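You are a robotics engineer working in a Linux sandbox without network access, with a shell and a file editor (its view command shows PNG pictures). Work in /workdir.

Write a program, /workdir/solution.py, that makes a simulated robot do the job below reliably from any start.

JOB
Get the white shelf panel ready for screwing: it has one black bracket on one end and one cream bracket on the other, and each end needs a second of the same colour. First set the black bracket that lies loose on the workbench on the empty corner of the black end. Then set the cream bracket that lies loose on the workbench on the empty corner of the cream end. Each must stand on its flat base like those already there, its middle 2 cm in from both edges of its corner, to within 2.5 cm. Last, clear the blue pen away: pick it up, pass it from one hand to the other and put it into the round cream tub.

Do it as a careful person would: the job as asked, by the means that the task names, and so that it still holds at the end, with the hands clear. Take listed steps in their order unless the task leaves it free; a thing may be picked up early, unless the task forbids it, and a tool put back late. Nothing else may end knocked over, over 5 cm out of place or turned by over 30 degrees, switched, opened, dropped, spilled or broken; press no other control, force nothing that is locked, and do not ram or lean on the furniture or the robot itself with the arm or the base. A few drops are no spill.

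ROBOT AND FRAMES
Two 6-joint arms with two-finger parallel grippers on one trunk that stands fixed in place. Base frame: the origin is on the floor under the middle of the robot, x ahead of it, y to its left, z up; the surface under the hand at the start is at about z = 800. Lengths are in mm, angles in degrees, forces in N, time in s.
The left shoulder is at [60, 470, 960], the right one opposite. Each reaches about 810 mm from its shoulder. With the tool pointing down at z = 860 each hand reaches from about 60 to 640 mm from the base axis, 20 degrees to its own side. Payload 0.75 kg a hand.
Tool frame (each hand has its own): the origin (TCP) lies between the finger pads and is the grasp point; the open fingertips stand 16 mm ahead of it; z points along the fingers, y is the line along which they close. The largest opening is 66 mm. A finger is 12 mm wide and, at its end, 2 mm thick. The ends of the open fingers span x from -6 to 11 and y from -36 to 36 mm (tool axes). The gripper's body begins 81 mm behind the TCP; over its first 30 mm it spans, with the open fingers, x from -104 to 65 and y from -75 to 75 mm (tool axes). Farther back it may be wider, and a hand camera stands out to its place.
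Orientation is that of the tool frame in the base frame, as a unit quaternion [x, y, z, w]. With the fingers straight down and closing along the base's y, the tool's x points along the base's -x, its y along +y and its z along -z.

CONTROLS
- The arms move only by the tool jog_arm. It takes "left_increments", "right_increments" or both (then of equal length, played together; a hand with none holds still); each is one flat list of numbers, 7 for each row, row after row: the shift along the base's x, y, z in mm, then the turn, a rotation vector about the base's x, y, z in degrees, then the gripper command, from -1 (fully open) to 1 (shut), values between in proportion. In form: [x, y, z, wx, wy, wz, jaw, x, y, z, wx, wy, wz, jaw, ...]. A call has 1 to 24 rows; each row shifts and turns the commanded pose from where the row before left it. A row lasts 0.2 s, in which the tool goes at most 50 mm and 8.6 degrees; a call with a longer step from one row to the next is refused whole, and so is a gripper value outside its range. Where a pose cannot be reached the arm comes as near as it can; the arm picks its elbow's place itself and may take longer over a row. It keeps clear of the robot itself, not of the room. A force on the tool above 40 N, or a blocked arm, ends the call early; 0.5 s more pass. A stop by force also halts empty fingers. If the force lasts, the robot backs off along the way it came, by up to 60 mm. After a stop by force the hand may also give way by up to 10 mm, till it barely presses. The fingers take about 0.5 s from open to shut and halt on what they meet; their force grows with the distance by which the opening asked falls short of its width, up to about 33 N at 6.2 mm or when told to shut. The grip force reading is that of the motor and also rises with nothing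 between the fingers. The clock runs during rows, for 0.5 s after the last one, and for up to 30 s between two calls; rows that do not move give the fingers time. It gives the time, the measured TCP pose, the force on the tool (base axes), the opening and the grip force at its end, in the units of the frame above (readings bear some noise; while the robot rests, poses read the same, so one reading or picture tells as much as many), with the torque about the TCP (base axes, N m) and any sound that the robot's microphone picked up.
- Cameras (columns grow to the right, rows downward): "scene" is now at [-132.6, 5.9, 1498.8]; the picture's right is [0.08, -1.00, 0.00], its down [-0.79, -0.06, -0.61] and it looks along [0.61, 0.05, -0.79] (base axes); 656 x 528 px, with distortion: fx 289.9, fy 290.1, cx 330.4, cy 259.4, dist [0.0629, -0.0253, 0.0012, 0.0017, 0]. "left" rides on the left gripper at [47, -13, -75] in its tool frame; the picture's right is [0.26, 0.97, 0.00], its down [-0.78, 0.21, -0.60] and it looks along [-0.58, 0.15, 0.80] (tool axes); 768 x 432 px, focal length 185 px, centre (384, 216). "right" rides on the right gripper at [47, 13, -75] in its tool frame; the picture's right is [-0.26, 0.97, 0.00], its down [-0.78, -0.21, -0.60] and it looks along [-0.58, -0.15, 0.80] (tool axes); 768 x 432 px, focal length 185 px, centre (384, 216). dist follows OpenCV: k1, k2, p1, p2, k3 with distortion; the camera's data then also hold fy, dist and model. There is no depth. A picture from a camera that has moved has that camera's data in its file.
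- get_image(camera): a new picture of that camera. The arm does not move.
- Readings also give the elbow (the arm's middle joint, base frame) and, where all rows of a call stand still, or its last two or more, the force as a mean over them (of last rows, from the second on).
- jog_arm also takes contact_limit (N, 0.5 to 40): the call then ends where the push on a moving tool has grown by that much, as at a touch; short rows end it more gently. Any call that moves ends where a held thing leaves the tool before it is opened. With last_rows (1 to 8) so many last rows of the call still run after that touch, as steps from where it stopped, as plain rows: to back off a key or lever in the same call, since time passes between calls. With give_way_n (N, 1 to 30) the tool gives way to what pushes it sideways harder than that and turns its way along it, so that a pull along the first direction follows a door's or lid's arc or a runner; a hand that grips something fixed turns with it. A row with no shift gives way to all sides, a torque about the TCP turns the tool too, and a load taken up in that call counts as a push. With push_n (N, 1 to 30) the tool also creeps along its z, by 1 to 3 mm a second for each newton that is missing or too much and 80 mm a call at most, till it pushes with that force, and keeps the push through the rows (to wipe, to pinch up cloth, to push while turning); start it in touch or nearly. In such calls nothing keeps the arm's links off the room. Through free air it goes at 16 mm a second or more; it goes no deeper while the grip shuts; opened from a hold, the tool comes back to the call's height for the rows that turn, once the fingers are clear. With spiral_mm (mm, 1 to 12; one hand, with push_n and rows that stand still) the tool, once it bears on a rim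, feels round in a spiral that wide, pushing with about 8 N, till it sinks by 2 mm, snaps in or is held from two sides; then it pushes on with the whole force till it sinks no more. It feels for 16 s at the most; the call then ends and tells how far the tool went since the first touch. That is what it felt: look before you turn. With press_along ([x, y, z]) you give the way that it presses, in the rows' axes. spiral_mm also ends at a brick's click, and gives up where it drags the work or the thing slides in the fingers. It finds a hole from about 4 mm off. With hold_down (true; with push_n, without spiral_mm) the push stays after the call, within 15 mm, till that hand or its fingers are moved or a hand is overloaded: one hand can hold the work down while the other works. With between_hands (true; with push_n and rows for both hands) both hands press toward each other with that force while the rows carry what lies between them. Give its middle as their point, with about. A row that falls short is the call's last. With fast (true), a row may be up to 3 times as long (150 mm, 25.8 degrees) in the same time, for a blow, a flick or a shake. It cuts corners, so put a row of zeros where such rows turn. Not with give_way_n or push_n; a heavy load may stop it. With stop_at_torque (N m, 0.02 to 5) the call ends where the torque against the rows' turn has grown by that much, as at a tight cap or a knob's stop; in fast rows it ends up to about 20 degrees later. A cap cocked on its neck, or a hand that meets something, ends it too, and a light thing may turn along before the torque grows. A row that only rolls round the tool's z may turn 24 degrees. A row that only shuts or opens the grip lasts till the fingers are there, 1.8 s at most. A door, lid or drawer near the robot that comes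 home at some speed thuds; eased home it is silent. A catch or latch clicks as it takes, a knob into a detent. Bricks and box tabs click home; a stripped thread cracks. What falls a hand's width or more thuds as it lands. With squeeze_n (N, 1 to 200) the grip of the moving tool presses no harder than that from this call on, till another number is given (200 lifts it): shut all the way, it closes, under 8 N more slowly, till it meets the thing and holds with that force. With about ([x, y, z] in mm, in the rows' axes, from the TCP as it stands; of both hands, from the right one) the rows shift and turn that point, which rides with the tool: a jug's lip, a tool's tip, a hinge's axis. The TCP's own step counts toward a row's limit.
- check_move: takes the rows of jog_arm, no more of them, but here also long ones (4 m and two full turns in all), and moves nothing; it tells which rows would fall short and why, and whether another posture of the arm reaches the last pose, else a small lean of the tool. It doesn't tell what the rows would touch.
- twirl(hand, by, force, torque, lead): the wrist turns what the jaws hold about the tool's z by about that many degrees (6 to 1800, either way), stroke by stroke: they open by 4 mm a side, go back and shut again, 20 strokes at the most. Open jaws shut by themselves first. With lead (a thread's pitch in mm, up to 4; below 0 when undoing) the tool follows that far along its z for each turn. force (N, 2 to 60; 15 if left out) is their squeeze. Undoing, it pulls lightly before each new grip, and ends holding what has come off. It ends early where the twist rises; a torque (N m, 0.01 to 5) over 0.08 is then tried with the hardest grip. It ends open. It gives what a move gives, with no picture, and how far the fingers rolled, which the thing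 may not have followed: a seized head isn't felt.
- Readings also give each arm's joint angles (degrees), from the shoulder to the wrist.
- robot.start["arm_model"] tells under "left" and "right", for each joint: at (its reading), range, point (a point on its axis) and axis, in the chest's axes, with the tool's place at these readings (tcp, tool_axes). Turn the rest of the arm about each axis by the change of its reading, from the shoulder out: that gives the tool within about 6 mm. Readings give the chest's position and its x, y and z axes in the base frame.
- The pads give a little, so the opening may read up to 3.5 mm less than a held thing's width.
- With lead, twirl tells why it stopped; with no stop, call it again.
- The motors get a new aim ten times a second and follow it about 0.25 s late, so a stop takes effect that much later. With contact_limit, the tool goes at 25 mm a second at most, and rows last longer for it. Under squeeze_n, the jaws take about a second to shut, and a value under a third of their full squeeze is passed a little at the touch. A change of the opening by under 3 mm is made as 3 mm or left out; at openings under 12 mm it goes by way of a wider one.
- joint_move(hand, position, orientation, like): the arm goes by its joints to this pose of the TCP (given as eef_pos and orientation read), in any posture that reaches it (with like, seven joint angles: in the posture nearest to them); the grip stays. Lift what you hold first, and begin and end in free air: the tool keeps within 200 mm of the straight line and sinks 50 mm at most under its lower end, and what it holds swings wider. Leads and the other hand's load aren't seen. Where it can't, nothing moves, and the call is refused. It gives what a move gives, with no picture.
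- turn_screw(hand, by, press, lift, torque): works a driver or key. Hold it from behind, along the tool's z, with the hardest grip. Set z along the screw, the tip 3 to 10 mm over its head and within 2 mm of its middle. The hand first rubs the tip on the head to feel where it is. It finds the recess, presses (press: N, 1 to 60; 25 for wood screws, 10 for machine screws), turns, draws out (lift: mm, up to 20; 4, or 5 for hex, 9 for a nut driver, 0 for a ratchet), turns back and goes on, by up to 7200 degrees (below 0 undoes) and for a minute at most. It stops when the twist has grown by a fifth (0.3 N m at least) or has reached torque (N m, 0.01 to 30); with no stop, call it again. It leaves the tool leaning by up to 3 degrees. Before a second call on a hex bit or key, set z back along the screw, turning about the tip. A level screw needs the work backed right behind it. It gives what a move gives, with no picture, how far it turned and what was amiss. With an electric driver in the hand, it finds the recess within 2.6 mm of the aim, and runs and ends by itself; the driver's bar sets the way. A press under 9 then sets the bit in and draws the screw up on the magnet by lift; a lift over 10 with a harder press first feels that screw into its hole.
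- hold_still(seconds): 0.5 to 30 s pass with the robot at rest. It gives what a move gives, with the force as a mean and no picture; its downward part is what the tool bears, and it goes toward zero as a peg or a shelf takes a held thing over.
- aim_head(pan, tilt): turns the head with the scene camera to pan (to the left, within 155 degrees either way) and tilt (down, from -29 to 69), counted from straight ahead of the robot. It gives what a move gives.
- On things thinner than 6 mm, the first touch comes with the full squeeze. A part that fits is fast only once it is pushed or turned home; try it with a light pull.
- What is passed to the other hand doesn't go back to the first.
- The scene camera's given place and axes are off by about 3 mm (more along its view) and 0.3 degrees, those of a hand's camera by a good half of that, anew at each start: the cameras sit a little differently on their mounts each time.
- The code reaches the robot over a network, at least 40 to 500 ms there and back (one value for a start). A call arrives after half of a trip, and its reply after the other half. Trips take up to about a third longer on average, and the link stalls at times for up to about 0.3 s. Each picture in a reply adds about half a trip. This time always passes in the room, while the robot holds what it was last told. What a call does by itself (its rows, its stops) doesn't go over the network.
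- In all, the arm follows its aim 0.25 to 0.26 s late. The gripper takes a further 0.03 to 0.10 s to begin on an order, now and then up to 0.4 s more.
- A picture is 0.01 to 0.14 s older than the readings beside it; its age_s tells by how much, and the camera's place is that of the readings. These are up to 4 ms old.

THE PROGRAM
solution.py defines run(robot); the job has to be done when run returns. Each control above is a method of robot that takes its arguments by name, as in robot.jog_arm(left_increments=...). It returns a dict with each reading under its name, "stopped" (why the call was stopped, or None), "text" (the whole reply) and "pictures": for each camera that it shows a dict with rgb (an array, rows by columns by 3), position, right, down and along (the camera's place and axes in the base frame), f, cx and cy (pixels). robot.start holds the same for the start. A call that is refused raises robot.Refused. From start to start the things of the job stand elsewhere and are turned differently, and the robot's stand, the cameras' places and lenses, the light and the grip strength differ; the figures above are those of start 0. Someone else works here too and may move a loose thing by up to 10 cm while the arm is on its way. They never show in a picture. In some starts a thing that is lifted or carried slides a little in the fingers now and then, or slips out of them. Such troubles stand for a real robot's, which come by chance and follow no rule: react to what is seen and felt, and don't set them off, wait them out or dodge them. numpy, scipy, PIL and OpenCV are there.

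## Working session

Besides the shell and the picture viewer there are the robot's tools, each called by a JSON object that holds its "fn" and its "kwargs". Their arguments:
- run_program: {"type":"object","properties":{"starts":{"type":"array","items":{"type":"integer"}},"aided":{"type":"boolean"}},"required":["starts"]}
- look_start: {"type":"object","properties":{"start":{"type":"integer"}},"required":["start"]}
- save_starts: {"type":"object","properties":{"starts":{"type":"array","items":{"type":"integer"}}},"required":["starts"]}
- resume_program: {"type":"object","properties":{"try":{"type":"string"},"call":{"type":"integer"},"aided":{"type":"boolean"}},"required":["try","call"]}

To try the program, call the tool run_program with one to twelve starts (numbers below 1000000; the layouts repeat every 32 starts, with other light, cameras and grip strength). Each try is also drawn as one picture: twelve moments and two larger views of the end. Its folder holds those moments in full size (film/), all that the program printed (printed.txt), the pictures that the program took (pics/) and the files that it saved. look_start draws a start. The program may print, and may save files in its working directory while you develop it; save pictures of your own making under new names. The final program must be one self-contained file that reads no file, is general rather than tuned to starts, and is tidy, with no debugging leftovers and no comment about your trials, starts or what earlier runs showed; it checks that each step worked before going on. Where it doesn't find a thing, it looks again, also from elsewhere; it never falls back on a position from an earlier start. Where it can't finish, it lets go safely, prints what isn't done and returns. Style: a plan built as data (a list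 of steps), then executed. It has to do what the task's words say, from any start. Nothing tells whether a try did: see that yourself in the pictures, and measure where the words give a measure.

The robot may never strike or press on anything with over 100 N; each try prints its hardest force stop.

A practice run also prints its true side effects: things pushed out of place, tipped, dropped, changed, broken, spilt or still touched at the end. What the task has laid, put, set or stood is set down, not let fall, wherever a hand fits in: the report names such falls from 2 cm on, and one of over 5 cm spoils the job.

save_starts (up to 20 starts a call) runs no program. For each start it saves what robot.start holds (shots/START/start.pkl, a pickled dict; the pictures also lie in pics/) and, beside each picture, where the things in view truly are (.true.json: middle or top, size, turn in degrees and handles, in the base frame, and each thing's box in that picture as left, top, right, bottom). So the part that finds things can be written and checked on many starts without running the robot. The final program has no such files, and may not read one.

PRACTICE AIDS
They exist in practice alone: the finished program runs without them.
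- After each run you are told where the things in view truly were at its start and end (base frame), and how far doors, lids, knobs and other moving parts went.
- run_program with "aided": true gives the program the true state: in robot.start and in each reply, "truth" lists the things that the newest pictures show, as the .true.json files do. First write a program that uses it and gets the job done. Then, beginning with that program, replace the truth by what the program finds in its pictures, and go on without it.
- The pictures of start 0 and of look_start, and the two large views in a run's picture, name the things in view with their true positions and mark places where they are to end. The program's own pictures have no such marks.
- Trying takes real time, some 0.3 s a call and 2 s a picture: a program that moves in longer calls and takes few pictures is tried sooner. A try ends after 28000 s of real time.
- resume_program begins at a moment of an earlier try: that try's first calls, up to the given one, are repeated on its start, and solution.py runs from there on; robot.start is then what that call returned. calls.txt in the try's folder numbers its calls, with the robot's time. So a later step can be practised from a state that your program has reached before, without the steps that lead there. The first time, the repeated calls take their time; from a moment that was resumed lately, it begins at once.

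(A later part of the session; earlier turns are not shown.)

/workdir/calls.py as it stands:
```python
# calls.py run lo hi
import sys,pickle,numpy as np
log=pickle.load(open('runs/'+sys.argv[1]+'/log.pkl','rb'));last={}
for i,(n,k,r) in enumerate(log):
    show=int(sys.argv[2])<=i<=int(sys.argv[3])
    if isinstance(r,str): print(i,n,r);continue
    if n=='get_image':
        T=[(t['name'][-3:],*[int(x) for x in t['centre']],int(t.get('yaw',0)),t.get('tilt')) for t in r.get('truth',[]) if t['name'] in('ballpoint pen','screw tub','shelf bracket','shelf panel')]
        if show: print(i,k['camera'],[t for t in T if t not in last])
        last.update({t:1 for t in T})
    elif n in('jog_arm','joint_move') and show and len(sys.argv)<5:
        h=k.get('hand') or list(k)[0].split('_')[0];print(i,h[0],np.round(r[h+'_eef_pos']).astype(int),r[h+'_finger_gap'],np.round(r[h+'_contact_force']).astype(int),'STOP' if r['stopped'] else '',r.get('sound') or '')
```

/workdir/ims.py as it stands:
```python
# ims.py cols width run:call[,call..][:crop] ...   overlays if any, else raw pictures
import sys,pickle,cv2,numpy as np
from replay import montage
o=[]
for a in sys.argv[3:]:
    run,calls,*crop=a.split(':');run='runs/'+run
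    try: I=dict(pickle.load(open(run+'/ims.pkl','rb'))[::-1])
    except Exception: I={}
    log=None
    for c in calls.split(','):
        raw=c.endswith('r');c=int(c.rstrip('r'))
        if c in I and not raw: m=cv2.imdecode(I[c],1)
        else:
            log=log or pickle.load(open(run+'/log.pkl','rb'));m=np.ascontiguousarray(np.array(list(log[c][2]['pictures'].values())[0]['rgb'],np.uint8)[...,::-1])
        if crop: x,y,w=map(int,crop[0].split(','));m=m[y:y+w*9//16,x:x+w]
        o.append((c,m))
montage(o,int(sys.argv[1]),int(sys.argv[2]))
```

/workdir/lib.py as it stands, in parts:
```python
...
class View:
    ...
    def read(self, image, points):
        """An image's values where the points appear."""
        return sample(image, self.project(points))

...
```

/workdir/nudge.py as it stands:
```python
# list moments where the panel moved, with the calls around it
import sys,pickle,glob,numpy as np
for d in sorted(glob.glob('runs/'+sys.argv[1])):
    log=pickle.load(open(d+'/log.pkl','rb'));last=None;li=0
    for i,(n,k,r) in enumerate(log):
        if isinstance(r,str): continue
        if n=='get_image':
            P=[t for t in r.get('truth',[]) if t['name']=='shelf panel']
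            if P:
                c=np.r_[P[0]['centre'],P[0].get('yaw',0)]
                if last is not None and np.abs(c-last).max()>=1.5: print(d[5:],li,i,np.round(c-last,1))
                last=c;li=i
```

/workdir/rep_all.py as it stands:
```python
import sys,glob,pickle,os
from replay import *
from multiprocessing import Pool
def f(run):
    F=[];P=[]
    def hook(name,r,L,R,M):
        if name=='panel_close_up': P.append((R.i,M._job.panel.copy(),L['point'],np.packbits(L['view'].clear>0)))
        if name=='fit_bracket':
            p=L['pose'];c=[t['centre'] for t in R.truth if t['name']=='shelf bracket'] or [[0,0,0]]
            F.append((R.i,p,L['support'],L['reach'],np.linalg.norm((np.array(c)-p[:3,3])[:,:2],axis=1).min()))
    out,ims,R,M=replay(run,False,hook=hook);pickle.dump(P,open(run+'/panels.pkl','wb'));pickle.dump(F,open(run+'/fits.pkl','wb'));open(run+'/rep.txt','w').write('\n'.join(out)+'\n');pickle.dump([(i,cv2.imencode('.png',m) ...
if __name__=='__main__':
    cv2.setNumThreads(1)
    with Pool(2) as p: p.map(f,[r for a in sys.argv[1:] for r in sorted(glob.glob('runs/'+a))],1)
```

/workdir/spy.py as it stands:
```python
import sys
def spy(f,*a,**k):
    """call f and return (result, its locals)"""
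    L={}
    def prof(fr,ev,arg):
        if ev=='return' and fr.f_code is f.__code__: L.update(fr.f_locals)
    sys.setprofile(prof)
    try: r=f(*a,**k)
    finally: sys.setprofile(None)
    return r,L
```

{"fn": "run_program", "kwargs": {"starts": [100,102,103,106,107,108,112,111], "aided": true}}

```text
start 100: the program ran to its end; ended at 346 s after 213 calls; force stops 0; side effects: none; picture: runs/023_start100/film.png
truly, at the start (base frame, mm): shelf bracket middle [314.0, -348.0, 809.0], turned 131.0 degrees; shelf panel face top [382.0, -93.0, 810.0], turned -45.0 degrees; shelf bracket middle [453.0, 40.0, 809.0], turned -90.0 degrees; ballpoint pen middle [324.0, -227.0, 804.0], turned 95.0 degrees; screw tub middle [590.0, 10.0, 843.0], turned -90.0 degrees; shelf bracket middle [242.0, -9.0, 819.0], turned -90.0 degrees; shelf panel middle [382.0, -93.0, 805.0], turned -45.0 degrees; shelf bracket middle [529.0, -179.0, 819.0], turned -135.0 degrees; long drawer board middle [626.0, -554.0, 885.0], turned -6.0 degrees; crumpled paper wipe middle [435.0, 307.0, 812.0], its own corners [[419.0, 355.0, 808.0], [402.0, 250.0, 805.0], [475.0, 261.0, 813.0], [450.0, 368.0, 815.0]], 67% lying open; long drawer board middle [626.0, -552.0, 875.0], turned -6.0 degrees; wrist loop middle [669.0, -216.0, 803.0]; long drawer board middle [628.0, -553.0, 865.0], turned -6.0 degrees; long drawer board middle [627.0, -549.0, 855.0], turned -6.0 degrees; long drawer board middle [630.0, -551.0, 845.0], turned -6.0 degrees; tape measure middle [671.0, -144.0, 818.0], turned 50.0 degrees
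truly, at the end (base frame, mm): shelf bracket middle [455.0, -230.0, 819.0], turned 114.0 degrees; shelf panel face top [382.0, -93.0, 810.0], turned -45.0 degrees; shelf bracket middle [312.0, 55.0, 819.0], turned -91.0 degrees; ballpoint pen middle [579.0, 13.0, 861.0], turned -20.0 degrees; screw tub middle [592.0, 9.0, 843.0], turned -90.0 degrees; screw box middle [365.0, 479.0, 828.0], turned -66.0 degrees; notched plastic strip middle [414.0, 586.0, 801.0], turned -64.0 degrees; plastic sliver middle [479.0, 451.0, 803.0], turned -61.0 degrees; pincers handle middle [448.0, 356.0, 804.0], turned to -0.0 degrees (shut 0.0, open 30.0); crumpled paper wipe middle [435.0, 307.0, 812.0], its own corners [[419.0, 355.0, 808.0], [402.0, 250.0, 805.0], [475.0, 261.0, 813.0], [450.0, 368.0, 815.0]], 67% lying open; steel pincers middle [443.0, 342.0, 805.0], turned -155.0 degrees; long drawer board middle [626.0, -554.0, 885.0], turned -6.0 degrees; long drawer board middle [626.0, -552.0, 875.0], turned -6.0 degrees; marking gauge strip middle [556.0, 346.0, 804.0], turned -102.0 degrees; long drawer board middle [628.0, -553.0, 865.0], turned -6.0 degrees; long drawer board middle [627.0, -549.0, 855.0], turned -6.0 degrees
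truly, parts that move: pincers handle turns from 0 (shut) to 30 (open) degrees: -0 at the start, -0 to -0 on the way, -0 at the end; spray button slides from 0 (shut) to 4 (open) mm: -0 at the start, -0 to -0 on the way, -0 at the end; tape hook slides from 0 (shut) to 400 (open) mm: -0 at the start, -0 to -0 on the way, -0 at the end; tape lock slides from 0 (shut) to 7 (open) mm: 0 at the start, 0 to 0 on the way, 0 at the end
Setback: the right hand missed the black bracket
Setback: the right hand missed the black bracket

start 102: the program ran to its end; ended at 350 s after 189 calls; force stops 0; side effects: none; picture: runs/023_start102/film.png
truly, at the start (base frame, mm): shelf bracket middle [399.0, -368.0, 809.0], turned -133.0 degrees; shelf panel face top [382.0, -143.0, 810.0], turned -45.0 degrees; shelf bracket middle [453.0, -10.0, 809.0], turned -90.0 degrees; ballpoint pen middle [324.0, -277.0, 804.0], turned 95.0 degrees; screw tub middle [624.0, 87.0, 843.0], turned -163.0 degrees; shelf bracket middle [242.0, -59.0, 819.0], turned -90.0 degrees; shelf panel middle [382.0, -143.0, 805.0], turned -45.0 degrees; shelf bracket middle [529.0, -229.0, 819.0], turned -135.0 degrees; crumpled paper wipe middle [435.0, 258.0, 812.0], its own corners [[419.0, 305.0, 808.0], [402.0, 200.0, 805.0], [475.0, 211.0, 813.0], [450.0, 318.0, 815.0]], 67% lying open; tape measure middle [671.0, -194.0, 818.0], turned 50.0 degrees; wrist loop middle [669.0, -266.0, 803.0]; steel pincers middle [443.0, 292.0, 805.0], turned -155.0 degrees; pincers handle middle [448.0, 306.0, 804.0], turned to 0.0 degrees (shut 0.0, open 30.0); spray button middle [705.0, -9.0, 915.0], slid to -0.0 (shut 0.0, open 4.0); sprayer collar middle [705.0, -9.0, 898.0],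 turned 110.0 degrees
truly, at the end (base frame, mm): shelf bracket middle [458.0, -287.0, 819.0], turned 105.0 degrees; shelf panel face top [382.0, -143.0, 810.0], turned -45.0 degrees; shelf bracket middle [304.0, 4.0, 819.0], turned -87.0 degrees; ballpoint pen middle [611.0, 102.0, 865.0], turned -9.0 degrees; screw tub middle [625.0, 87.0, 843.0], turned -163.0 degrees; screw box middle [364.0, 430.0, 828.0], turned -66.0 degrees; notched plastic strip middle [414.0, 536.0, 801.0], turned -64.0 degrees; plastic sliver middle [479.0, 401.0, 803.0], turned -61.0 degrees; pincers handle middle [448.0, 306.0, 804.0], turned to 0.0 degrees (shut 0.0, open 30.0); steel pincers middle [443.0, 292.0, 805.0], turned -155.0 degrees; crumpled paper wipe middle [435.0, 258.0, 812.0], its own corners [[419.0, 305.0, 808.0], [402.0, 200.0, 805.0], [475.0, 211.0, 813.0], [450.0, 318.0, 815.0]], 67% lying open; long drawer board middle [626.0, -603.0, 885.0], turned -6.0 degrees; long drawer board middle [626.0, -601.0, 875.0], turned -6.0 degrees; long drawer board middle [628.0, -603.0, 865.0], turned -6.0 degrees; marking gauge strip middle [556.0, 296.0, 804.0], turned -102.0 degrees; long drawer board middle [627.0, -599.0, 855.0], turned -6.0 degrees
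truly, parts that move: pincers handle turns from 0 (shut) to 30 (open) degrees: 0 at the start, 0 to 0 on the way, 0 at the end; spray button slides from 0 (shut) to 4 (open) mm: -0 at the start, -0 to -0 on the way, -0 at the end; tape hook slides from 0 (shut) to 400 (open) mm: -0 at the start, -0 to -0 on the way, -0 at the end; tape lock slides from 0 (shut) to 7 (open) mm: 0 at the start, 0 to 0 on the way, 0 at the end
Setback: the black bracket is not where it was

start 103: the program ran to its end; ended at 319 s after 196 calls; force stops 0; side effects: none; picture: runs/023_start103/film.png
truly, at the start (base frame, mm): shelf bracket middle [432.0, -314.0, 809.0], turned -105.0 degrees; shelf panel face top [382.0, -93.0, 810.0], turned -45.0 degrees; shelf bracket middle [453.0, 40.0, 809.0], turned -90.0 degrees; ballpoint pen middle [324.0, -227.0, 804.0], turned 95.0 degrees; screw tub middle [614.0, 82.0, 843.0], turned -168.0 degrees; shelf bracket middle [242.0, -9.0, 819.0], turned -90.0 degrees; shelf panel middle [382.0, -93.0, 805.0], turned -45.0 degrees; shelf bracket middle [529.0, -179.0, 819.0], turned -135.0 degrees; crumpled paper wipe middle [435.0, 307.0, 812.0], its own corners [[419.0, 355.0, 808.0], [402.0, 250.0, 805.0], [475.0, 261.0, 813.0], [450.0, 368.0, 815.0]], 67% lying open; steel pincers middle [443.0, 342.0, 805.0], turned -155.0 degrees; pincers handle middle [448.0, 356.0, 804.0], turned to 0.0 degrees (shut 0.0, open 30.0); wrist loop middle [669.0, -216.0, 803.0]; tape measure middle [671.0, -144.0, 818.0], turned 50.0 degrees
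truly, at the end (base frame, mm): shelf bracket middle [459.0, -235.0, 819.0], turned -89.0 degrees; shelf panel face top [382.0, -93.0, 810.0], turned -45.0 degrees; shelf bracket middle [309.0, 54.0, 819.0], turned -90.0 degrees; ballpoint pen middle [604.0, 85.0, 859.0], turned -1.0 degrees; screw tub middle [614.0, 82.0, 843.0], turned -166.0 degrees; screw box middle [365.0, 479.0, 828.0], turned -66.0 degrees; notched plastic strip middle [414.0, 586.0, 801.0], turned -64.0 degrees; plastic sliver middle [479.0, 451.0, 803.0], turned -61.0 degrees; pincers handle middle [448.0, 356.0, 804.0], turned to 0.0 degrees (shut 0.0, open 30.0); crumpled paper wipe middle [435.0, 307.0, 812.0], its own corners [[419.0, 355.0, 808.0], [402.0, 250.0, 805.0], [475.0, 261.0, 813.0], [450.0, 368.0, 815.0]], 67% lying open; steel pincers middle [443.0, 342.0, 805.0], turned -155.0 degrees; long drawer board middle [626.0, -554.0, 885.0], turned -6.0 degrees; long drawer board middle [626.0, -552.0, 875.0], turned -6.0 degrees; marking gauge strip middle [556.0, 346.0, 804.0], turned -102.0 degrees; long drawer board middle [628.0, -553.0, 865.0], turned -6.0 degrees; long drawer board middle [627.0, -549.0, 855.0], turned -6.0 degrees
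truly, parts that move: pincers handle turns from 0 (shut) to 30 (open) degrees: 0 at the start, 0 to 0 on the way, 0 at the end; tape hook slides from 0 (shut) to 400 (open) mm: -0 at the start, -0 to -0 on the way, -0 at the end; spray button slides from 0 (shut) to 4 (open) mm: -0 at the start, -0 to -0 on the way, -0 at the end; tape lock slides from 0 (shut) to 7 (open) mm: 0 at the start, 0 to 0 on the way, 0 at the end
Setback: the black bracket is not where it was
Setback: the tub is not where it was

start 106: the program ran to its end; ended at 263 s after 172 calls; force stops 0; side effects: none; picture: runs/023_start106/film.png
truly, at the start (base frame, mm): shelf bracket middle [419.0, -393.0, 809.0], turned 172.0 degrees; shelf panel face top [382.0, -93.0, 810.0], turned -45.0 degrees; shelf bracket middle [453.0, 40.0, 809.0], turned -90.0 degrees; ballpoint pen middle [324.0, -227.0, 804.0], turned 95.0 degrees; screw tub middle [617.0, -17.0, 843.0], turned 107.0 degrees; shelf bracket middle [242.0, -9.0, 819.0], turned -90.0 degrees; shelf panel middle [382.0, -93.0, 805.0], turned -45.0 degrees; shelf bracket middle [529.0, -179.0, 819.0], turned -135.0 degrees; crumpled paper wipe middle [435.0, 307.0, 812.0], its own corners [[419.0, 355.0, 808.0], [402.0, 250.0, 805.0], [475.0, 261.0, 813.0], [450.0, 368.0, 815.0]], 67% lying open; wrist loop middle [669.0, -216.0, 803.0]; tape measure middle [671.0, -144.0, 818.0], turned 50.0 degrees; steel pincers middle [443.0, 342.0, 805.0], turned -155.0 degrees; pincers handle middle [448.0, 356.0, 804.0], turned to -0.0 degrees (shut 0.0, open 30.0); spray button middle [705.0, 40.0, 915.0], slid to -0.0 (shut 0.0, open 4.0)
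truly, at the end (base frame, mm): shelf bracket middle [456.0, -238.0, 819.0], turned 96.0 degrees; shelf panel face top [382.0, -93.0, 810.0], turned -45.0 degrees; shelf bracket middle [304.0, 53.0, 819.0], turned -91.0 degrees; ballpoint pen middle [606.0, -4.0, 863.0], turned -9.0 degrees; screw tub middle [617.0, -17.0, 843.0], turned 107.0 degrees; screw box middle [365.0, 479.0, 828.0], turned -66.0 degrees; notched plastic strip middle [414.0, 586.0, 801.0], turned -64.0 degrees; plastic sliver middle [479.0, 451.0, 803.0], turned -61.0 degrees; pincers handle middle [448.0, 356.0, 804.0], turned to -0.0 degrees (shut 0.0, open 30.0); crumpled paper wipe middle [435.0, 307.0, 812.0], its own corners [[419.0, 355.0, 808.0], [402.0, 250.0, 805.0], [475.0, 261.0, 813.0], [450.0, 368.0, 815.0]], 67% lying open; steel pincers middle [443.0, 342.0, 805.0], turned -155.0 degrees; long drawer board middle [626.0, -554.0, 885.0], turned -6.0 degrees; long drawer board middle [626.0, -552.0, 875.0], turned -6.0 degrees; marking gauge strip middle [556.0, 346.0, 804.0], turned -102.0 degrees; long drawer board middle [628.0, -553.0, 865.0], turned -6.0 degrees; long drawer board middle [627.0, -549.0, 855.0], turned -6.0 degrees
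truly, parts that move: pincers handle turns from 0 (shut) to 30 (open) degrees: -0 at the start, -0 to -0 on the way, -0 at the end; spray button slides from 0 (shut) to 4 (open) mm: -0 at the start, -0 to -0 on the way, -0 at the end; tape hook slides from 0 (shut) to 400 (open) mm: -0 at the start, -0 to -0 on the way, -0 at the end; tape lock slides from 0 (shut) to 7 (open) mm: 0 at the start, 0 to 0 on the way, 0 at the end

start 107: the program ran to its end; ended at 294 s after 175 calls; force stops 0; side effects: none; picture: runs/023_start107/film.png
truly, at the start (base frame, mm): shelf bracket middle [359.0, -268.0, 809.0], turned -56.0 degrees; shelf panel face top [382.0, -43.0, 810.0], turned -45.0 degrees; shelf bracket middle [453.0, 90.0, 809.0], turned -90.0 degrees; ballpoint pen middle [324.0, -177.0, 804.0], turned 95.0 degrees; screw tub middle [577.0, 185.0, 843.0], turned 90.0 degrees; shelf bracket middle [242.0, 41.0, 819.0], turned -90.0 degrees; shelf panel middle [382.0, -43.0, 805.0], turned -45.0 degrees; crumpled paper wipe middle [435.0, 357.0, 812.0], its own corners [[419.0, 405.0, 808.0], [402.0, 300.0, 805.0], [475.0, 311.0, 813.0], [450.0, 418.0, 815.0]], 67% lying open; shelf bracket middle [529.0, -129.0, 819.0], turned -135.0 degrees; steel pincers middle [443.0, 392.0, 805.0], turned -155.0 degrees; pincers handle middle [448.0, 406.0, 804.0], turned to -0.0 degrees (shut 0.0, open 30.0)
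truly, at the end (base frame, mm): shelf bracket middle [458.0, -185.0, 819.0], turned -85.0 degrees; shelf panel face top [383.0, -43.0, 810.0], turned -45.0 degrees; shelf bracket middle [309.0, 100.0, 819.0], turned -88.0 degrees; ballpoint pen middle [559.0, 184.0, 864.0], turned 23.0 degrees; screw tub middle [578.0, 185.0, 843.0], turned 90.0 degrees; screw box middle [365.0, 529.0, 828.0], turned -66.0 degrees; crumpled paper wipe middle [435.0, 357.0, 812.0], its own corners [[419.0, 405.0, 808.0], [402.0, 300.0, 805.0], [475.0, 311.0, 813.0], [450.0, 418.0, 815.0]], 67% lying open; pincers handle middle [448.0, 406.0, 804.0], turned to -0.0 degrees (shut 0.0, open 30.0); steel pincers middle [443.0, 392.0, 805.0], turned -155.0 degrees; plastic sliver middle [479.0, 501.0, 803.0], turned -61.0 degrees; notched plastic strip middle [414.0, 636.0, 801.0], turned -64.0 degrees; long drawer board middle [626.0, -504.0, 885.0], turned -6.0 degrees; long drawer board middle [626.0, -502.0, 875.0], turned -6.0 degrees; marking gauge strip middle [556.0, 396.0, 804.0], turned -102.0 degrees; long drawer board middle [628.0, -503.0, 865.0], turned -6.0 degrees; long drawer board middle [627.0, -499.0, 855.0], turned -6.0 degrees
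truly, parts that move: pincers handle turns from 0 (shut) to 30 (open) degrees: -0 at the start, -0 to -0 on the way, -0 at the end; spray button slides from 0 (shut) to 4 (open) mm: -0 at the start, -0 to -0 on the way, -0 at the end; tape hook slides from 0 (shut) to 400 (open) mm: -0 at the start, -0 to -0 on the way, -0 at the end; tape lock slides from 0 (shut) to 7 (open) mm: 0 at the start, 0 to 0 on the way, 0 at the end

start 108: the program ran to its end; ended at 406 s after 201 calls; force stops 0; side effects: none; picture: runs/023_start108/film.png
truly, at the start (base frame, mm): shelf bracket middle [371.0, -425.0, 809.0], turned 131.0 degrees; shelf panel face top [382.0, -143.0, 810.0], turned -45.0 degrees; shelf bracket middle [453.0, -10.0, 809.0], turned -90.0 degrees; ballpoint pen middle [324.0, -277.0, 804.0], turned 95.0 degrees; screw tub middle [615.0, 71.0, 843.0], turned -74.0 degrees; shelf bracket middle [242.0, -59.0, 819.0], turned -90.0 degrees; shelf panel middle [382.0, -143.0, 805.0], turned -45.0 degrees; shelf bracket middle [529.0, -229.0, 819.0], turned -135.0 degrees; crumpled paper wipe middle [435.0, 258.0, 812.0], its own corners [[419.0, 305.0, 808.0], [402.0, 200.0, 805.0], [475.0, 211.0, 813.0], [450.0, 318.0, 815.0]], 67% lying open; steel pincers middle [443.0, 292.0, 805.0], turned -155.0 degrees; pincers handle middle [448.0, 306.0, 804.0], turned to -0.0 degrees (shut 0.0, open 30.0); tape measure middle [671.0, -194.0, 818.0], turned 50.0 degrees; wrist loop middle [669.0, -266.0, 803.0]; spray button middle [705.0, -9.0, 915.0], slid to -0.0 (shut 0.0, open 4.0); sprayer collar middle [705.0, -9.0, 898.0], turned 110.0 degrees
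truly, at the end (base frame, mm): shelf bracket middle [455.0, -287.0, 819.0], turned 114.0 degrees; shelf panel face top [382.0, -143.0, 810.0], turned -45.0 degrees; shelf bracket middle [314.0, -2.0, 819.0], turned -73.0 degrees; ballpoint pen middle [595.0, 69.0, 864.0], turned 21.0 degrees; screw tub middle [615.0, 71.0, 843.0], turned -74.0 degrees; screw box middle [364.0, 430.0, 828.0], turned -66.0 degrees; notched plastic strip middle [414.0, 536.0, 801.0], turned -64.0 degrees; plastic sliver middle [479.0, 401.0, 803.0], turned -61.0 degrees; pincers handle middle [448.0, 306.0, 804.0], turned to -0.0 degrees (shut 0.0, open 30.0); steel pincers middle [443.0, 292.0, 805.0], turned -155.0 degrees; crumpled paper wipe middle [435.0, 258.0, 812.0], its own corners [[419.0, 305.0, 808.0], [402.0, 200.0, 805.0], [475.0, 211.0, 813.0], [450.0, 318.0, 815.0]], 67% lying open; long drawer board middle [626.0, -603.0, 885.0], turned -6.0 degrees; long drawer board middle [626.0, -601.0, 875.0], turned -6.0 degrees; long drawer board middle [628.0, -603.0, 865.0], turned -6.0 degrees; marking gauge strip middle [556.0, 296.0, 804.0], turned -102.0 degrees; long drawer board middle [627.0, -599.0, 855.0], turned -6.0 degrees
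truly, parts that move: pincers handle turns from 0 (shut) to 30 (open) degrees: -0 at the start, -0 to -0 on the way, -0 at the end; spray button slides from 0 (shut) to 4 (open) mm: -0 at the start, -0 to -0 on the way, -0 at the end; tape hook slides from 0 (shut) to 400 (open) mm: -0 at the start, -0 to -0 on the way, -0 at the end; tape lock slides from 0 (shut) to 7 (open) mm: 0 at the start, 0 to 0 on the way, 0 at the end
Setback: the black bracket is not where it was
Setback: the tub is not where it was

start 112: the program ran to its end; ended at 300 s after 169 calls; force stops 0; side effects: none; picture: runs/023_start112/film.png
truly, at the start (base frame, mm): shelf bracket middle [290.0, -318.0, 809.0], turned -125.0 degrees; shelf panel face top [382.0, -93.0, 810.0], turned -45.0 degrees; shelf bracket middle [453.0, 40.0, 809.0], turned -90.0 degrees; ballpoint pen middle [324.0, -227.0, 804.0], turned 95.0 degrees; screw tub middle [635.0, 125.0, 843.0], turned -162.0 degrees; shelf bracket middle [242.0, -9.0, 819.0], turned -90.0 degrees; shelf panel middle [382.0, -93.0, 805.0], turned -45.0 degrees; shelf bracket middle [529.0, -179.0, 819.0], turned -135.0 degrees; crumpled paper wipe middle [435.0, 307.0, 812.0], its own corners [[419.0, 355.0, 808.0], [402.0, 250.0, 805.0], [475.0, 261.0, 813.0], [450.0, 368.0, 815.0]], 67% lying open; steel pincers middle [443.0, 342.0, 805.0], turned -155.0 degrees; pincers handle middle [448.0, 356.0, 804.0], turned to -0.0 degrees (shut 0.0, open 30.0); spray button middle [705.0, 40.0, 915.0], slid to -0.0 (shut 0.0, open 4.0)
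truly, at the end (base frame, mm): shelf bracket middle [454.0, -241.0, 819.0], turned 101.0 degrees; shelf panel face top [382.0, -93.0, 810.0], turned -45.0 degrees; shelf bracket middle [312.0, 52.0, 819.0], turned -91.0 degrees; ballpoint pen middle [632.0, 142.0, 863.0], turned -45.0 degrees; screw tub middle [636.0, 124.0, 843.0], turned -162.0 degrees; screw box middle [365.0, 479.0, 828.0], turned -66.0 degrees; notched plastic strip middle [414.0, 586.0, 801.0], turned -64.0 degrees; plastic sliver middle [479.0, 451.0, 803.0], turned -61.0 degrees; pincers handle middle [448.0, 356.0, 804.0], turned to -0.0 degrees (shut 0.0, open 30.0); crumpled paper wipe middle [435.0, 307.0, 812.0], its own corners [[419.0, 355.0, 808.0], [402.0, 250.0, 805.0], [475.0, 261.0, 813.0], [450.0, 368.0, 815.0]], 67% lying open; steel pincers middle [443.0, 342.0, 805.0], turned -155.0 degrees; long drawer board middle [626.0, -554.0, 885.0], turned -6.0 degrees; long drawer board middle [626.0, -552.0, 875.0], turned -6.0 degrees; marking gauge strip middle [556.0, 346.0, 804.0], turned -102.0 degrees; long drawer board middle [628.0, -553.0, 865.0], turned -6.0 degrees; long drawer board middle [627.0, -549.0, 855.0], turned -6.0 degrees
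truly, parts that move: pincers handle turns from 0 (shut) to 30 (open) degrees: -0 at the start, -0 to -0 on the way, -0 at the end; spray button slides from 0 (shut) to 4 (open) mm: -0 at the start, -0 to -0 on the way, -0 at the end; tape hook slides from 0 (shut) to 400 (open) mm: -0 at the start, -0 to -0 on the way, -0 at the end; tape lock slides from 0 (shut) to 7 (open) mm: 0 at the start, 0 to 0 on the way, 0 at the end

start 111: the program ran to its end; ended at 301 s after 169 calls; force stops 0; side effects: none; picture: runs/023_start111/film.png
truly, at the start (base frame, mm): shelf bracket middle [423.0, -331.0, 809.0], turned -80.0 degrees; shelf panel face top [382.0, -93.0, 810.0], turned -45.0 degrees; shelf bracket middle [453.0, 40.0, 809.0], turned -90.0 degrees; ballpoint pen middle [324.0, -227.0, 804.0], turned 95.0 degrees; screw tub middle [612.0, -4.0, 843.0], turned -100.0 degrees; shelf bracket middle [242.0, -9.0, 819.0], turned -90.0 degrees; shelf panel middle [382.0, -93.0, 805.0], turned -45.0 degrees; shelf bracket middle [529.0, -179.0, 819.0], turned -135.0 degrees; crumpled paper wipe middle [435.0, 308.0, 812.0], its own corners [[419.0, 355.0, 808.0], [402.0, 250.0, 805.0], [475.0, 261.0, 813.0], [450.0, 368.0, 815.0]], 67% lying open; steel pincers middle [443.0, 342.0, 805.0], turned -155.0 degrees; pincers handle middle [448.0, 356.0, 804.0], turned to 0.0 degrees (shut 0.0, open 30.0); spray button middle [705.0, 41.0, 915.0], slid to -0.0 (shut 0.0, open 4.0)
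truly, at the end (base frame, mm): shelf bracket middle [458.0, -237.0, 819.0], turned -80.0 degrees; shelf panel face top [382.0, -93.0, 810.0], turned -45.0 degrees; shelf bracket middle [315.0, 53.0, 819.0], turned -91.0 degrees; ballpoint pen middle [594.0, -2.0, 863.0], turned 1.0 degrees; screw tub middle [612.0, -4.0, 843.0], turned -100.0 degrees; screw box middle [364.0, 480.0, 828.0], turned -66.0 degrees; notched plastic strip middle [414.0, 586.0, 801.0], turned -64.0 degrees; plastic sliver middle [479.0, 451.0, 803.0], turned -61.0 degrees; pincers handle middle [448.0, 356.0, 804.0], turned to 0.0 degrees (shut 0.0, open 30.0); crumpled paper wipe middle [435.0, 308.0, 812.0], its own corners [[419.0, 355.0, 808.0], [402.0, 250.0, 805.0], [475.0, 261.0, 813.0], [450.0, 368.0, 815.0]], 67% lying open; steel pincers middle [443.0, 342.0, 805.0], turned -155.0 degrees; long drawer board middle [626.0, -553.0, 885.0], turned -6.0 degrees; long drawer board middle [626.0, -551.0, 875.0], turned -6.0 degrees; marking gauge strip middle [556.0, 346.0, 804.0], turned -102.0 degrees; long drawer board middle [628.0, -553.0, 865.0], turned -6.0 degrees; long drawer board middle [627.0, -549.0, 855.0], turned -6.0 degrees
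truly, parts that move: pincers handle turns from 0 (shut) to 30 (open) degrees: 0 at the start, 0 to 0 on the way, 0 at the end; spray button slides from 0 (shut) to 4 (open) mm: -0 at the start, -0 to -0 on the way, -0 at the end; tape hook slides from 0 (shut) to 400 (open) mm: -0 at the start, -0 to -0 on the way, -0 at the end; tape lock slides from 0 (shut) to 7 (open) mm: 0 at the start, 0 to 0 on the way, 0 at the end; battery release button slides from 0 (shut) to 4 (open) mm: -0 at the start, -0 to -0 on the way, -0 at the end
```

```bash
cd /workdir; OMP_NUM_THREADS=1 timeout 570 python rep_all.py '023_*' >/dev/null 2>&1; for d in runs/023_*; do echo "$(basename $d) $(grep find_tub $d/rep.txt | sed -E 's/^([0-9]+).*sup (-?[0-9]+).*/\1:\2/' | tr '\n' ' ')"; done; head -24 runs/023_start100/rep.txt; python nudge.py '023_*'
```

```text
023_start100 137:38 186:28 189:32 201:10 201:19 206:40 
023_start102 111:40 161:26 163:27 177:22 182:39 
023_start103 116:38 165:25 167:13 173:40 175:28 177:21 184:11 184:18 189:33 
023_start106 97:32 147:22 149:22 160:27 165:31 
023_start107 98:36 149:39 151:42 163:16 163:18 168:43 
023_start108 112:39 162:24 164:13 170:39 172:26 174:40 189:13 189:17 194:28 
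023_start111 91:39 141:25 143:25 157:20 162:33 
023_start112 90:42 140:28 142:39 157:29 162:28 
10 fit_bracket sup 121 black up=1 yaw -54 d [-9.9 -4.1 -6. ] err [-12.  13.  -6.]
13 fit_bracket sup 101 black up=1 yaw -56 d [ 4.  -9.3 -2.1] err [-8.  4. -2.]
13 cheapest the black bracket -1.3
17 fit_bracket sup 120 black up=1 yaw -56 d [ 4.2 -4.1 -5.4] err [-4. -0. -7.]
19 fit_bracket sup 123 black up=1 yaw -57 d [ 2.3 -1.8  3.4] err [-1. -2. -4.]
21 grip right gap 40.7 held [-0.1 -0.  11.5] q [ 25.   6. 135.   0.  37.  81.] tilt 1
21 >>> Setback: the right hand missed the black bracket
32 fit_bracket sup 122 black up=1 yaw -54 d [-9.7 -4.1 -7. ] err [-12.  13.  -7.]
35 fit_bracket sup 103 black up=1 yaw -57 d [ 3.9 -9.  -4.1] err [-8.  4. -4.]
35 cheapest the black bracket 4.4
39 fit_bracket sup 104 black up=1 yaw -57 d [ 3.8 -2.7 -0.1] err [-4.  1. -4.]
41 fit_bracket sup 104 black up=1 yaw -56 d [ 1.  -2.2  1.5] err [-3. -1. -2.]
43 grip right gap 43.2 held [ 2.8  0.  14.4] q [ 26.   6. 135.  -0.  39.  -6.] tilt 0
43 >>> Setback: the right hand missed the black bracket
54 fit_bracket sup 109 black up=1 yaw -56 d [-10.2  -4.4  -2.2] err [-12.  13.  -2.]
57 fit_bracket sup 104 black up=1 yaw -57 d [ 4.9 -8.8 -3.5] err [-7.  4. -3.]
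57 cheapest the black bracket -1.3
61 fit_bracket sup 119 black up=1 yaw -55 d [ 4.3 -4.2 -4.4] err [-3. -0. -7.]
63 fit_bracket sup 118 black up=1 yaw -58 d [ 1.9 -3.4  1.1] err [-1. -4. -6.]
65 grip right gap 18.9 held [-1.3  0.  13.8] q [ 24.   7. 135.   0.  38.  82.] tilt 0
68 panel_close_up n 20 rot [  2.5   0.6 -50.4]
80 touch_down [ 9.9  5.8  3.8  1.9 -0.1 -2.5 -4.4 -6.2 -6.4 -6.4] xy [-1.1  0.3]
83 panel_close_up n 10 rot [  2.1   1.3 -50.2]
83 fit_bracket sup 93 black up=1 yaw -73 d [-1.2  3.   0.7] err [-2. -3. -4.]
```

```bash
cd /workdir && python calls.py 023_start100 16 25; python calls.py 023_start100 40 46; python - <<'EOF'
import pickle
log=pickle.load(open('runs/023_start100/log.pkl','rb'))
for i in (18,20,21,42,43,65):
    r=log[i][2]; print(i,r['time_s'],log[i-1][2]['time_s'],r['right_finger_gap'],r['right_grasp_force'],{k:v for k,v in log[i][1].items() if 'incr' not in k}, r['text'][:200].replace('\n',' | '))
EOF
python ims.py 2 640 023_start100:19,41 023_start103:167r 023_start108:164r
```

```text
16 r [ 308 -346  856] 42.0 [2 2 6]  
17 right []
18 r [ 312 -350  817] 41.4 [ 0  1 12]  
19 right []
20 r [ 313 -351  817] 23.9 [ 0  0 17]  
21 r [ 315 -349  817] 40.7 [ 1  3 10]  
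25 r [ 314 -349  868] 41.5 [ -2   0 -10]  
40 r [ 313 -346  821] 43.5 [2 1 6]  
41 right []
42 r [ 313 -346  821] 28.2 [0 0 6]  
43 r [ 313 -346  820] 43.2 [ 0 -1  6]  Traceback (most recent call last):
  File "<stdin>", line 4, in <module>
KeyError: 'time_s'
```

View /workdir/tmp/a.png

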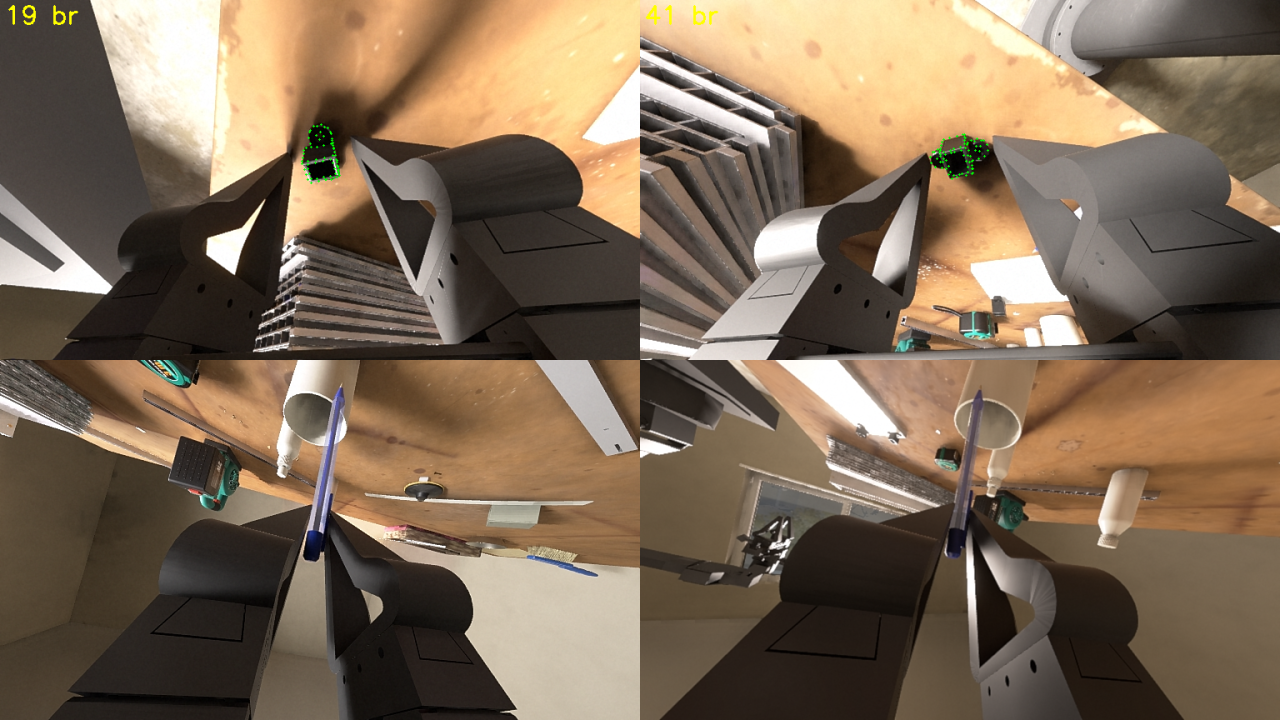

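```bash
cd /workdir && cat > tiph.py <<'EOF'
import sys,pickle,glob,re,numpy as np
from scipy.spatial.transform import Rotation as R
def tip(r,h):
    A=R.from_quat(r[h+'_orientation']).as_matrix();p=np.array(r[h+'_eef_pos'])
    return min((p+A@[x,0,16])[2] for x in(-2,10))
out=[]
for d in sorted(sum([glob.glob('runs/'+a) for a in sys.argv[1:]],[])):
    try: T=open(d+'/rep.txt').read().split('\n')
    except: continue
    log=pickle.load(open(d+'/log.pkl','rb'))
    G=[(int(l.split()[0]),float(l.split()[4]),j) for j,l in enumerate(T) if ' grip right' in l]
    pen=[g for g in G if g[1]<12];br=[g for g in G if g[1]>12]
    if not pen or not br: continue
    td=[int(l.split()[0]) for l in T[:pen[0][2]] if 'touch_down' in l][-1]
    z0=tip(log[td-2][2],'right')
    g=br[0]; errs=[l.split('err')[1].strip(' []').split()[-1] for l in T[:g[2]] if 'fit_bracket' in l][-4:]
    h=tip(log[g[0]][2],'right')-z0
    out.append(h)
    print(d[5:].replace('_start',':'),f'z0 {z0-800:.0f} h {h:.0f} e',','.join(e.rstrip('.') for e in errs),end=' | ')
print();print(np.mean(out),np.std(out))
EOF
python tiph.py '01[67]_*' '02[0-3]_*'
```

```text
016:67 z0 -1 h 1 e -1,-4,-6,-2 | 016:68 z0 1 h 3 e -1,-1,-6,-3 | 016:69 z0 -0 h 8 e 1,2,2,0 | 016:70 z0 1 h 4 e 2,1,-0,-1 | 016:71 z0 3 h 4 e 4,0,1,1 | 016:72 z0 1 h -0 e -5,-6,-5,-3 | 016:73 z0 1 h 2 e 3,1,1,-2 | 016:75 z0 -0 h 4 e -3,-1,-2,-2 | 016:76 z0 0 h 3 e 1,1,-2,-4 | 016:77 z0 -0 h 3 e -2,1,-1,0 | 016:81 z0 0 h 6 e 3,1,1,1 | 016:82 z0 1 h 4 e 2,2,-0,-0 | 017:110 z0 -0 h 6 e 2,-3,-0,-1 | 017:111 z0 1 h 4 e 2,0,-0,-1 | 017:113 z0 0 h 4 e 1,-0,-1,-1 | 017:114 z0 1 h 2 e -2,3,-1,1 | 017:115 z0 0 h -0 e -4,-5,-7,-3 | 017:74 z0 0 h 7 e 3,-1,0,1 | 017:78 z0 -0 h 5 e 4,0,-0,-2 | 017:79 z0 1 h 7 e 1,2,2,1 | 017:80 z0 0 h 10 e 2,0,4,1 | 017:82 z0 1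 h 3 e 3,-0,-1,0 | 017:83 z0 -0 h 4 e -1,-2,-1,-2 | 017:96 z0 2 h -3 e -2,-2,-5,-4 | 020:100 z0 1 h -1 e -3,-1,-8,-6 | 020:114 z0 1 h 3 e -1,2,0,1 | 020:74 z0 0 h 3 e 0,1,-1,-2 | 020:77 z0 0 h 3 e -1,3,-0,0 | 020:78 z0 6 h -3 e 2,1,-1,-0 | 020:80 z0 0 h 3 e -5,1,-1,-1 | 020:97 z0 1 h 3 e -0,1,0,-1 | 020:98 z0 2 h 4 e 1,3,-1,-1 | 020:99 z0 -1 h 1 e -4,-5,-5,-3 | 021:101 z0 0 h 1 e -3,-4,-5,-5 | 021:104 z0 1 h -0 e -2,-5,-3,-2 | 021:105 z0 2 h 1 e -2,-3,-2,-2 | 021:109 z0 0 h 4 e -3,-1,-1,-2 | 021:35 z0 -0 h 1 e -5,-7,-7,-4 | 021:46 z0 -0 h -0 e -0,-1,-4,-3 | 021:78 z0 -0 h 7 e 5,3,1,1 | 021:99 z0 -0 h 1 e -0,-7,-7,-4 | 022:100 z0 1 h -0 e -2,-2,-6,-6 | 022:104 z0 1 h -0 e 3,-3,-2,-2 | 022:35 z0 -1 h 3 e -1,-6,-3,-3 | 022:46 z0 -0 h 1 e 1,0,-3,-2 | 022:78 z0 -0 h 4 e -4,-3,-0,-1 | 022:99 z0 -0 h 4 e -2,-8,-5,-2 | 023:100 z0 1 h -0 e -6,-2,-7,-4 | 023:102 z0 1 h 0 e -3,-2,-3,-2 | 023:103 z0 3 h -1 e 5,2,-1,0 | 023:106 z0 0 h 4 e -5,0,-0,-0 | 023:107 z0 -1 h 1 e -1,-4,-4,-8 | 023:108 z0 0 h 1 e 5,3,-2,-1 | 023:111 z0 1 h 3 e 1,-0,-0,-2 | 023:112 z0 0 h 6 e -1,-1,1,1 | 
2.582947749575591 2.6216606021695807
```

```bash
cd /workdir && sed -n 75,142p parts/p2a_view.py; sed -n '/^def fit_bracket/,/^def /p' parts/p2c_bracket.py
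```

```text
        """An image's values where the points appear."""
        return sample(image, self.project(points))

    def outline(self, points, tangents):
        """Pixels, normals and lengths per mm of short pieces of edge."""
        pixels = self.project(points)
        along = self.project(points + tangents) - pixels
        return pixels, unit(along)[..., ::-1] * [-1, 1], np.linalg.norm(along, axis=-1)

    def edge_support(self, pixels, normals, lengths):
        """How well pieces of edge lie on the picture's edges; hidden pieces count nothing."""
        xx, xy, yy = np.moveaxis(sample(self.contrast, pixels), -1, 0)
        nx, ny = normals[..., 0].astype(np.float32), normals[..., 1].astype(np.float32)
        across = np.abs(xx * nx * nx + 2 * xy * nx * ny + yy * ny * ny)
        strength = np.maximum(np.sqrt(across) - np.sqrt(np.abs(xx + yy - across)), 0)
        expected = 0.25 - 0.2 * sample(self.glare, pixels)
        support = (strength / (strength + 0.07) - expected) * sample(self.clear, pixels)
        return (support * lengths).sum(-1)

    def wood_warmth(self):
        """The log ratio of red to blue that the bench top has in this picture."""
        grid = bench_grid(BENCH_Z)[::3, ::3]
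        warmth = self.read(self.warmth * self.clear, grid)
        return np.median(warmth[warmth > 0.25]) if (warmth > 0.25).any() else 0.6


def sample(image, pixels):
    """An image's values at the pixels, 0 outside it."""
    spots = np.asarray(pixels, np.float32).reshape(len(pixels), -1, 2)
    values = cv2.remap(image.astype(np.float32, copy=False), spots, None, cv2.INTER_LINEAR)
    return values.reshape(pixels.shape[:-1] + image.shape[2:])


GRID_STEP = 3.0


def bench_grid(z):
    """Points on a level that cover all the bench within the arms' reach."""
    x, y = np.meshgrid(np.arange(120, 860, GRID_STEP), np.arange(-700, 700, GRID_STEP))
    return np.stack([x, y, np.full_like(x, z)], -1)


def disc(radius, hole=-1.0):
    """An averaging kernel on the bench grid: a disc, or with `hole` a ring."""
    reach = int(radius / GRID_STEP)
    distance = GRID_STEP * np.hypot(*np.mgrid[-reach:reach + 1, -reach:reach + 1])
    kernel = ((distance <= radius) & (distance > hole)).astype(np.float32)
    return kernel / kernel.sum()


def averaged(image, kernel):
    return cv2.filter2D(image.astype(np.float32), -1, kernel, borderType=cv2.BORDER_CONSTANT)


def circle(middle, radius):
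    return middle + np.array([radius * turn_z(angle)[:, 0] for angle in range(0, 360, 15)])


def ramp(values, low, high):
    return np.clip((values - low) / (high - low), 0, 1)


def woodiness(view):
    """Per pixel: 1 for the colour of the bench top, 0 for anything else."""
    green = view.tone[..., 1] - view.tone[..., 2]
    return (ramp(view.warmth - view.wood_warmth(), -0.4, -0.2)
            * ramp(green - 0.2 * view.warmth, -0.05, 0.05))

def fit_bracket(view, near, reach, rests=Bracket.RESTS, favour=1.15, least=SURE_SUPPORT):
    """The pose of a bracket within `reach` of a point, from its edges; None if none is there.

    `favour` is the weight that standing upright has against the other ways to lie;
    `least` is the support that those must find, since other things can look like them.
    """
    scale = view.scale_at(near)
    span = np.arange(-reach * scale, reach * scale, 1.5)
    shifts = np.array([shift for shift in itertools.product(span, span)
                       if np.hypot(*shift) < reach * scale])

    def outline(pose, edges):
        return view.outline(out_of(pose, edges[0]), edges[1] @ pose[:3, :3].T)

    def slide(axes):
        pose = frame(near, axes)
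        pixels, normals, lengths = outline(pose, BRACKET.edges_seen_from(into(pose, view.eye)))
        support = view.edge_support(pixels + shifts[:, None], normals, lengths)
        middle = view.on_level(view.project(near) + shifts[support.argmax()], near[2])[0]
        return support.max(), frame(middle, axes)

    def polish(rough):
        edges = BRACKET.edges_seen_from(into(rough, view.eye))
        ways = np.eye(6)
        ways[2, :3] = unit(rough[:3, 3] - view.eye)
        doubt = np.array([0, 0, 0.02, 0.05, 0.05, 0])

        def score(values):
            support = view.edge_support(*outline(stepped(rough, values @ ways), edges))
            return support / scale - doubt @ values ** 2

        support, values = refine(score, [1, 1, 4, 3, 3, 4])
        return support, stepped(rough, values * [1, 1, 1, 0, 0, 1] @ ways)

    fits = []
    for rest in rests:
        rough = sorted((slide(turn_z(yaw) @ rest) for yaw in range(0, 360, 10)),
                       key=lambda found: -found[0])
        fits += [polish(pose) for _, pose in rough[:3]]
    support, pose = max(fits, key=lambda found: found[0] * (favour if stands(found[1]) else 1))
    return pose if support > (FAINT_SUPPORT if stands(pose) else least) else None


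def stands(bracket):
```

```bash
cd /workdir && tail -22 replay.py; cat rep_all.py; sed -n '/^def refine/,/^def /p' parts/p2*.py
```

```text
    wrap('fit_bracket',r_br);wrap('panel_close_up',r_pa);wrap('fit_pen',r_pen);wrap('find_tub',r_tub)
    wrap('shows_pen_in_tub',lambda r,L:f"{(M.blueness(L['view'])*M.over_tub(L['view'],L['tub'])>.2).sum()}")
    wrap('corner_marks',lambda r,L:f'{r[0][0]:.2f} {(r[1]-L["corners"])[0,:2]}' if len(r[0])==1 else None);wrap('cheapest',lambda r,L:f"{L['what']} {L['cost']:.1f}")
    wrap('touch_down',lambda r,L:f"{np.array(L['levels'])-L['goal'][2,3]} xy {L['self'].pose[:2,3]-L['goal'][:2,3]}",M.Arm)
    wrap('grip',lambda r,L:f"{L['self'].side} gap {L['self'].gap} held {L['pose'][:3,3]} q {L['self'].joints.round()} tilt {np.degrees(np.arccos(-L['self'].pose[2,2])):.0f}",M.Arm)
    M.print=lambda *a:(out.append(f'{R.i} >>> {a[0]}'),verbose and print(out[-1]))
    i0=M.Job.__init__
    def init(s,r): M._job=s;i0(s,r)
    M.Job.__init__=init
    try: M.run(R)
    except End: pass
    return out,ims,R,M
def montage(ims,cols=4,w=384,path='tmp/a.png'):
    ims=[cv2.resize(i,(w,w*9//16),interpolation=cv2.INTER_AREA) for _,i in ims]
    while len(ims)%cols: ims.append(ims[0]*0)
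    cv2.imwrite(path,np.vstack([np.hstack(ims[k:k+cols]) for k in range(0,len(ims),cols)]))
if __name__=='__main__':
    run=glob.glob('runs/'+sys.argv[1])[0];lo,hi=map(int,sys.argv[2:4]) if len(sys.argv)>3 else (0,9999)
    out,ims,R,M=replay(run,False)
    print('\n'.join(o for o in out if lo<=int(o.split()[0])<=hi))
    ims=[x for x in ims if lo<=x[0]<=hi]
    if ims: montage(ims,*((2,640) if len(ims)<=4 else (3,448) if len(ims)<=9 else (4,352)))
import sys,glob,pickle,os
from replay import *
from multiprocessing import Pool
def f(run):
    F=[];P=[]
    def hook(name,r,L,R,M):
        if name=='panel_close_up': P.append((R.i,M._job.panel.copy(),L['point'],np.packbits(L['view'].clear>0)))
        if name=='fit_bracket':
            p=L['pose'];c=[t['centre'] for t in R.truth if t['name']=='shelf bracket'] or [[0,0,0]]
            F.append((R.i,p,L['support'],L['reach'],np.linalg.norm((np.array(c)-p[:3,3])[:,:2],axis=1).min()))
    out,ims,R,M=replay(run,False,hook=hook);pickle.dump(P,open(run+'/panels.pkl','wb'));pickle.dump(F,open(run+'/fits.pkl','wb'));open(run+'/rep.txt','w').write('\n'.join(out)+'\n');pickle.dump([(i,cv2.imencode('.png',m)[1]) for i,m in ims],open(run+'/ims.pkl','wb'))
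if __name__=='__main__':
    cv2.setNumThreads(1)
    with Pool(2) as p: p.map(f,[r for a in sys.argv[1:] for r in sorted(glob.glob('runs/'+a))],1)
def refine(score, steps):
    """Climbs a score from zero values, first trying these steps; gives the top and its values."""
    simplex = np.vstack([np.zeros(len(steps)), np.diag(steps)])
    options = {"initial_simplex": simplex, "xatol": 0.05, "fatol": 0.01}
    fit = minimize(lambda values: -score(values), simplex[0], method="Nelder-Mead", options=options)
    return -fit.fun, fit.x


def fit_bracket(view, near, reach, rests=Bracket.RESTS, favour=1.15, least=SURE_SUPPORT):
```

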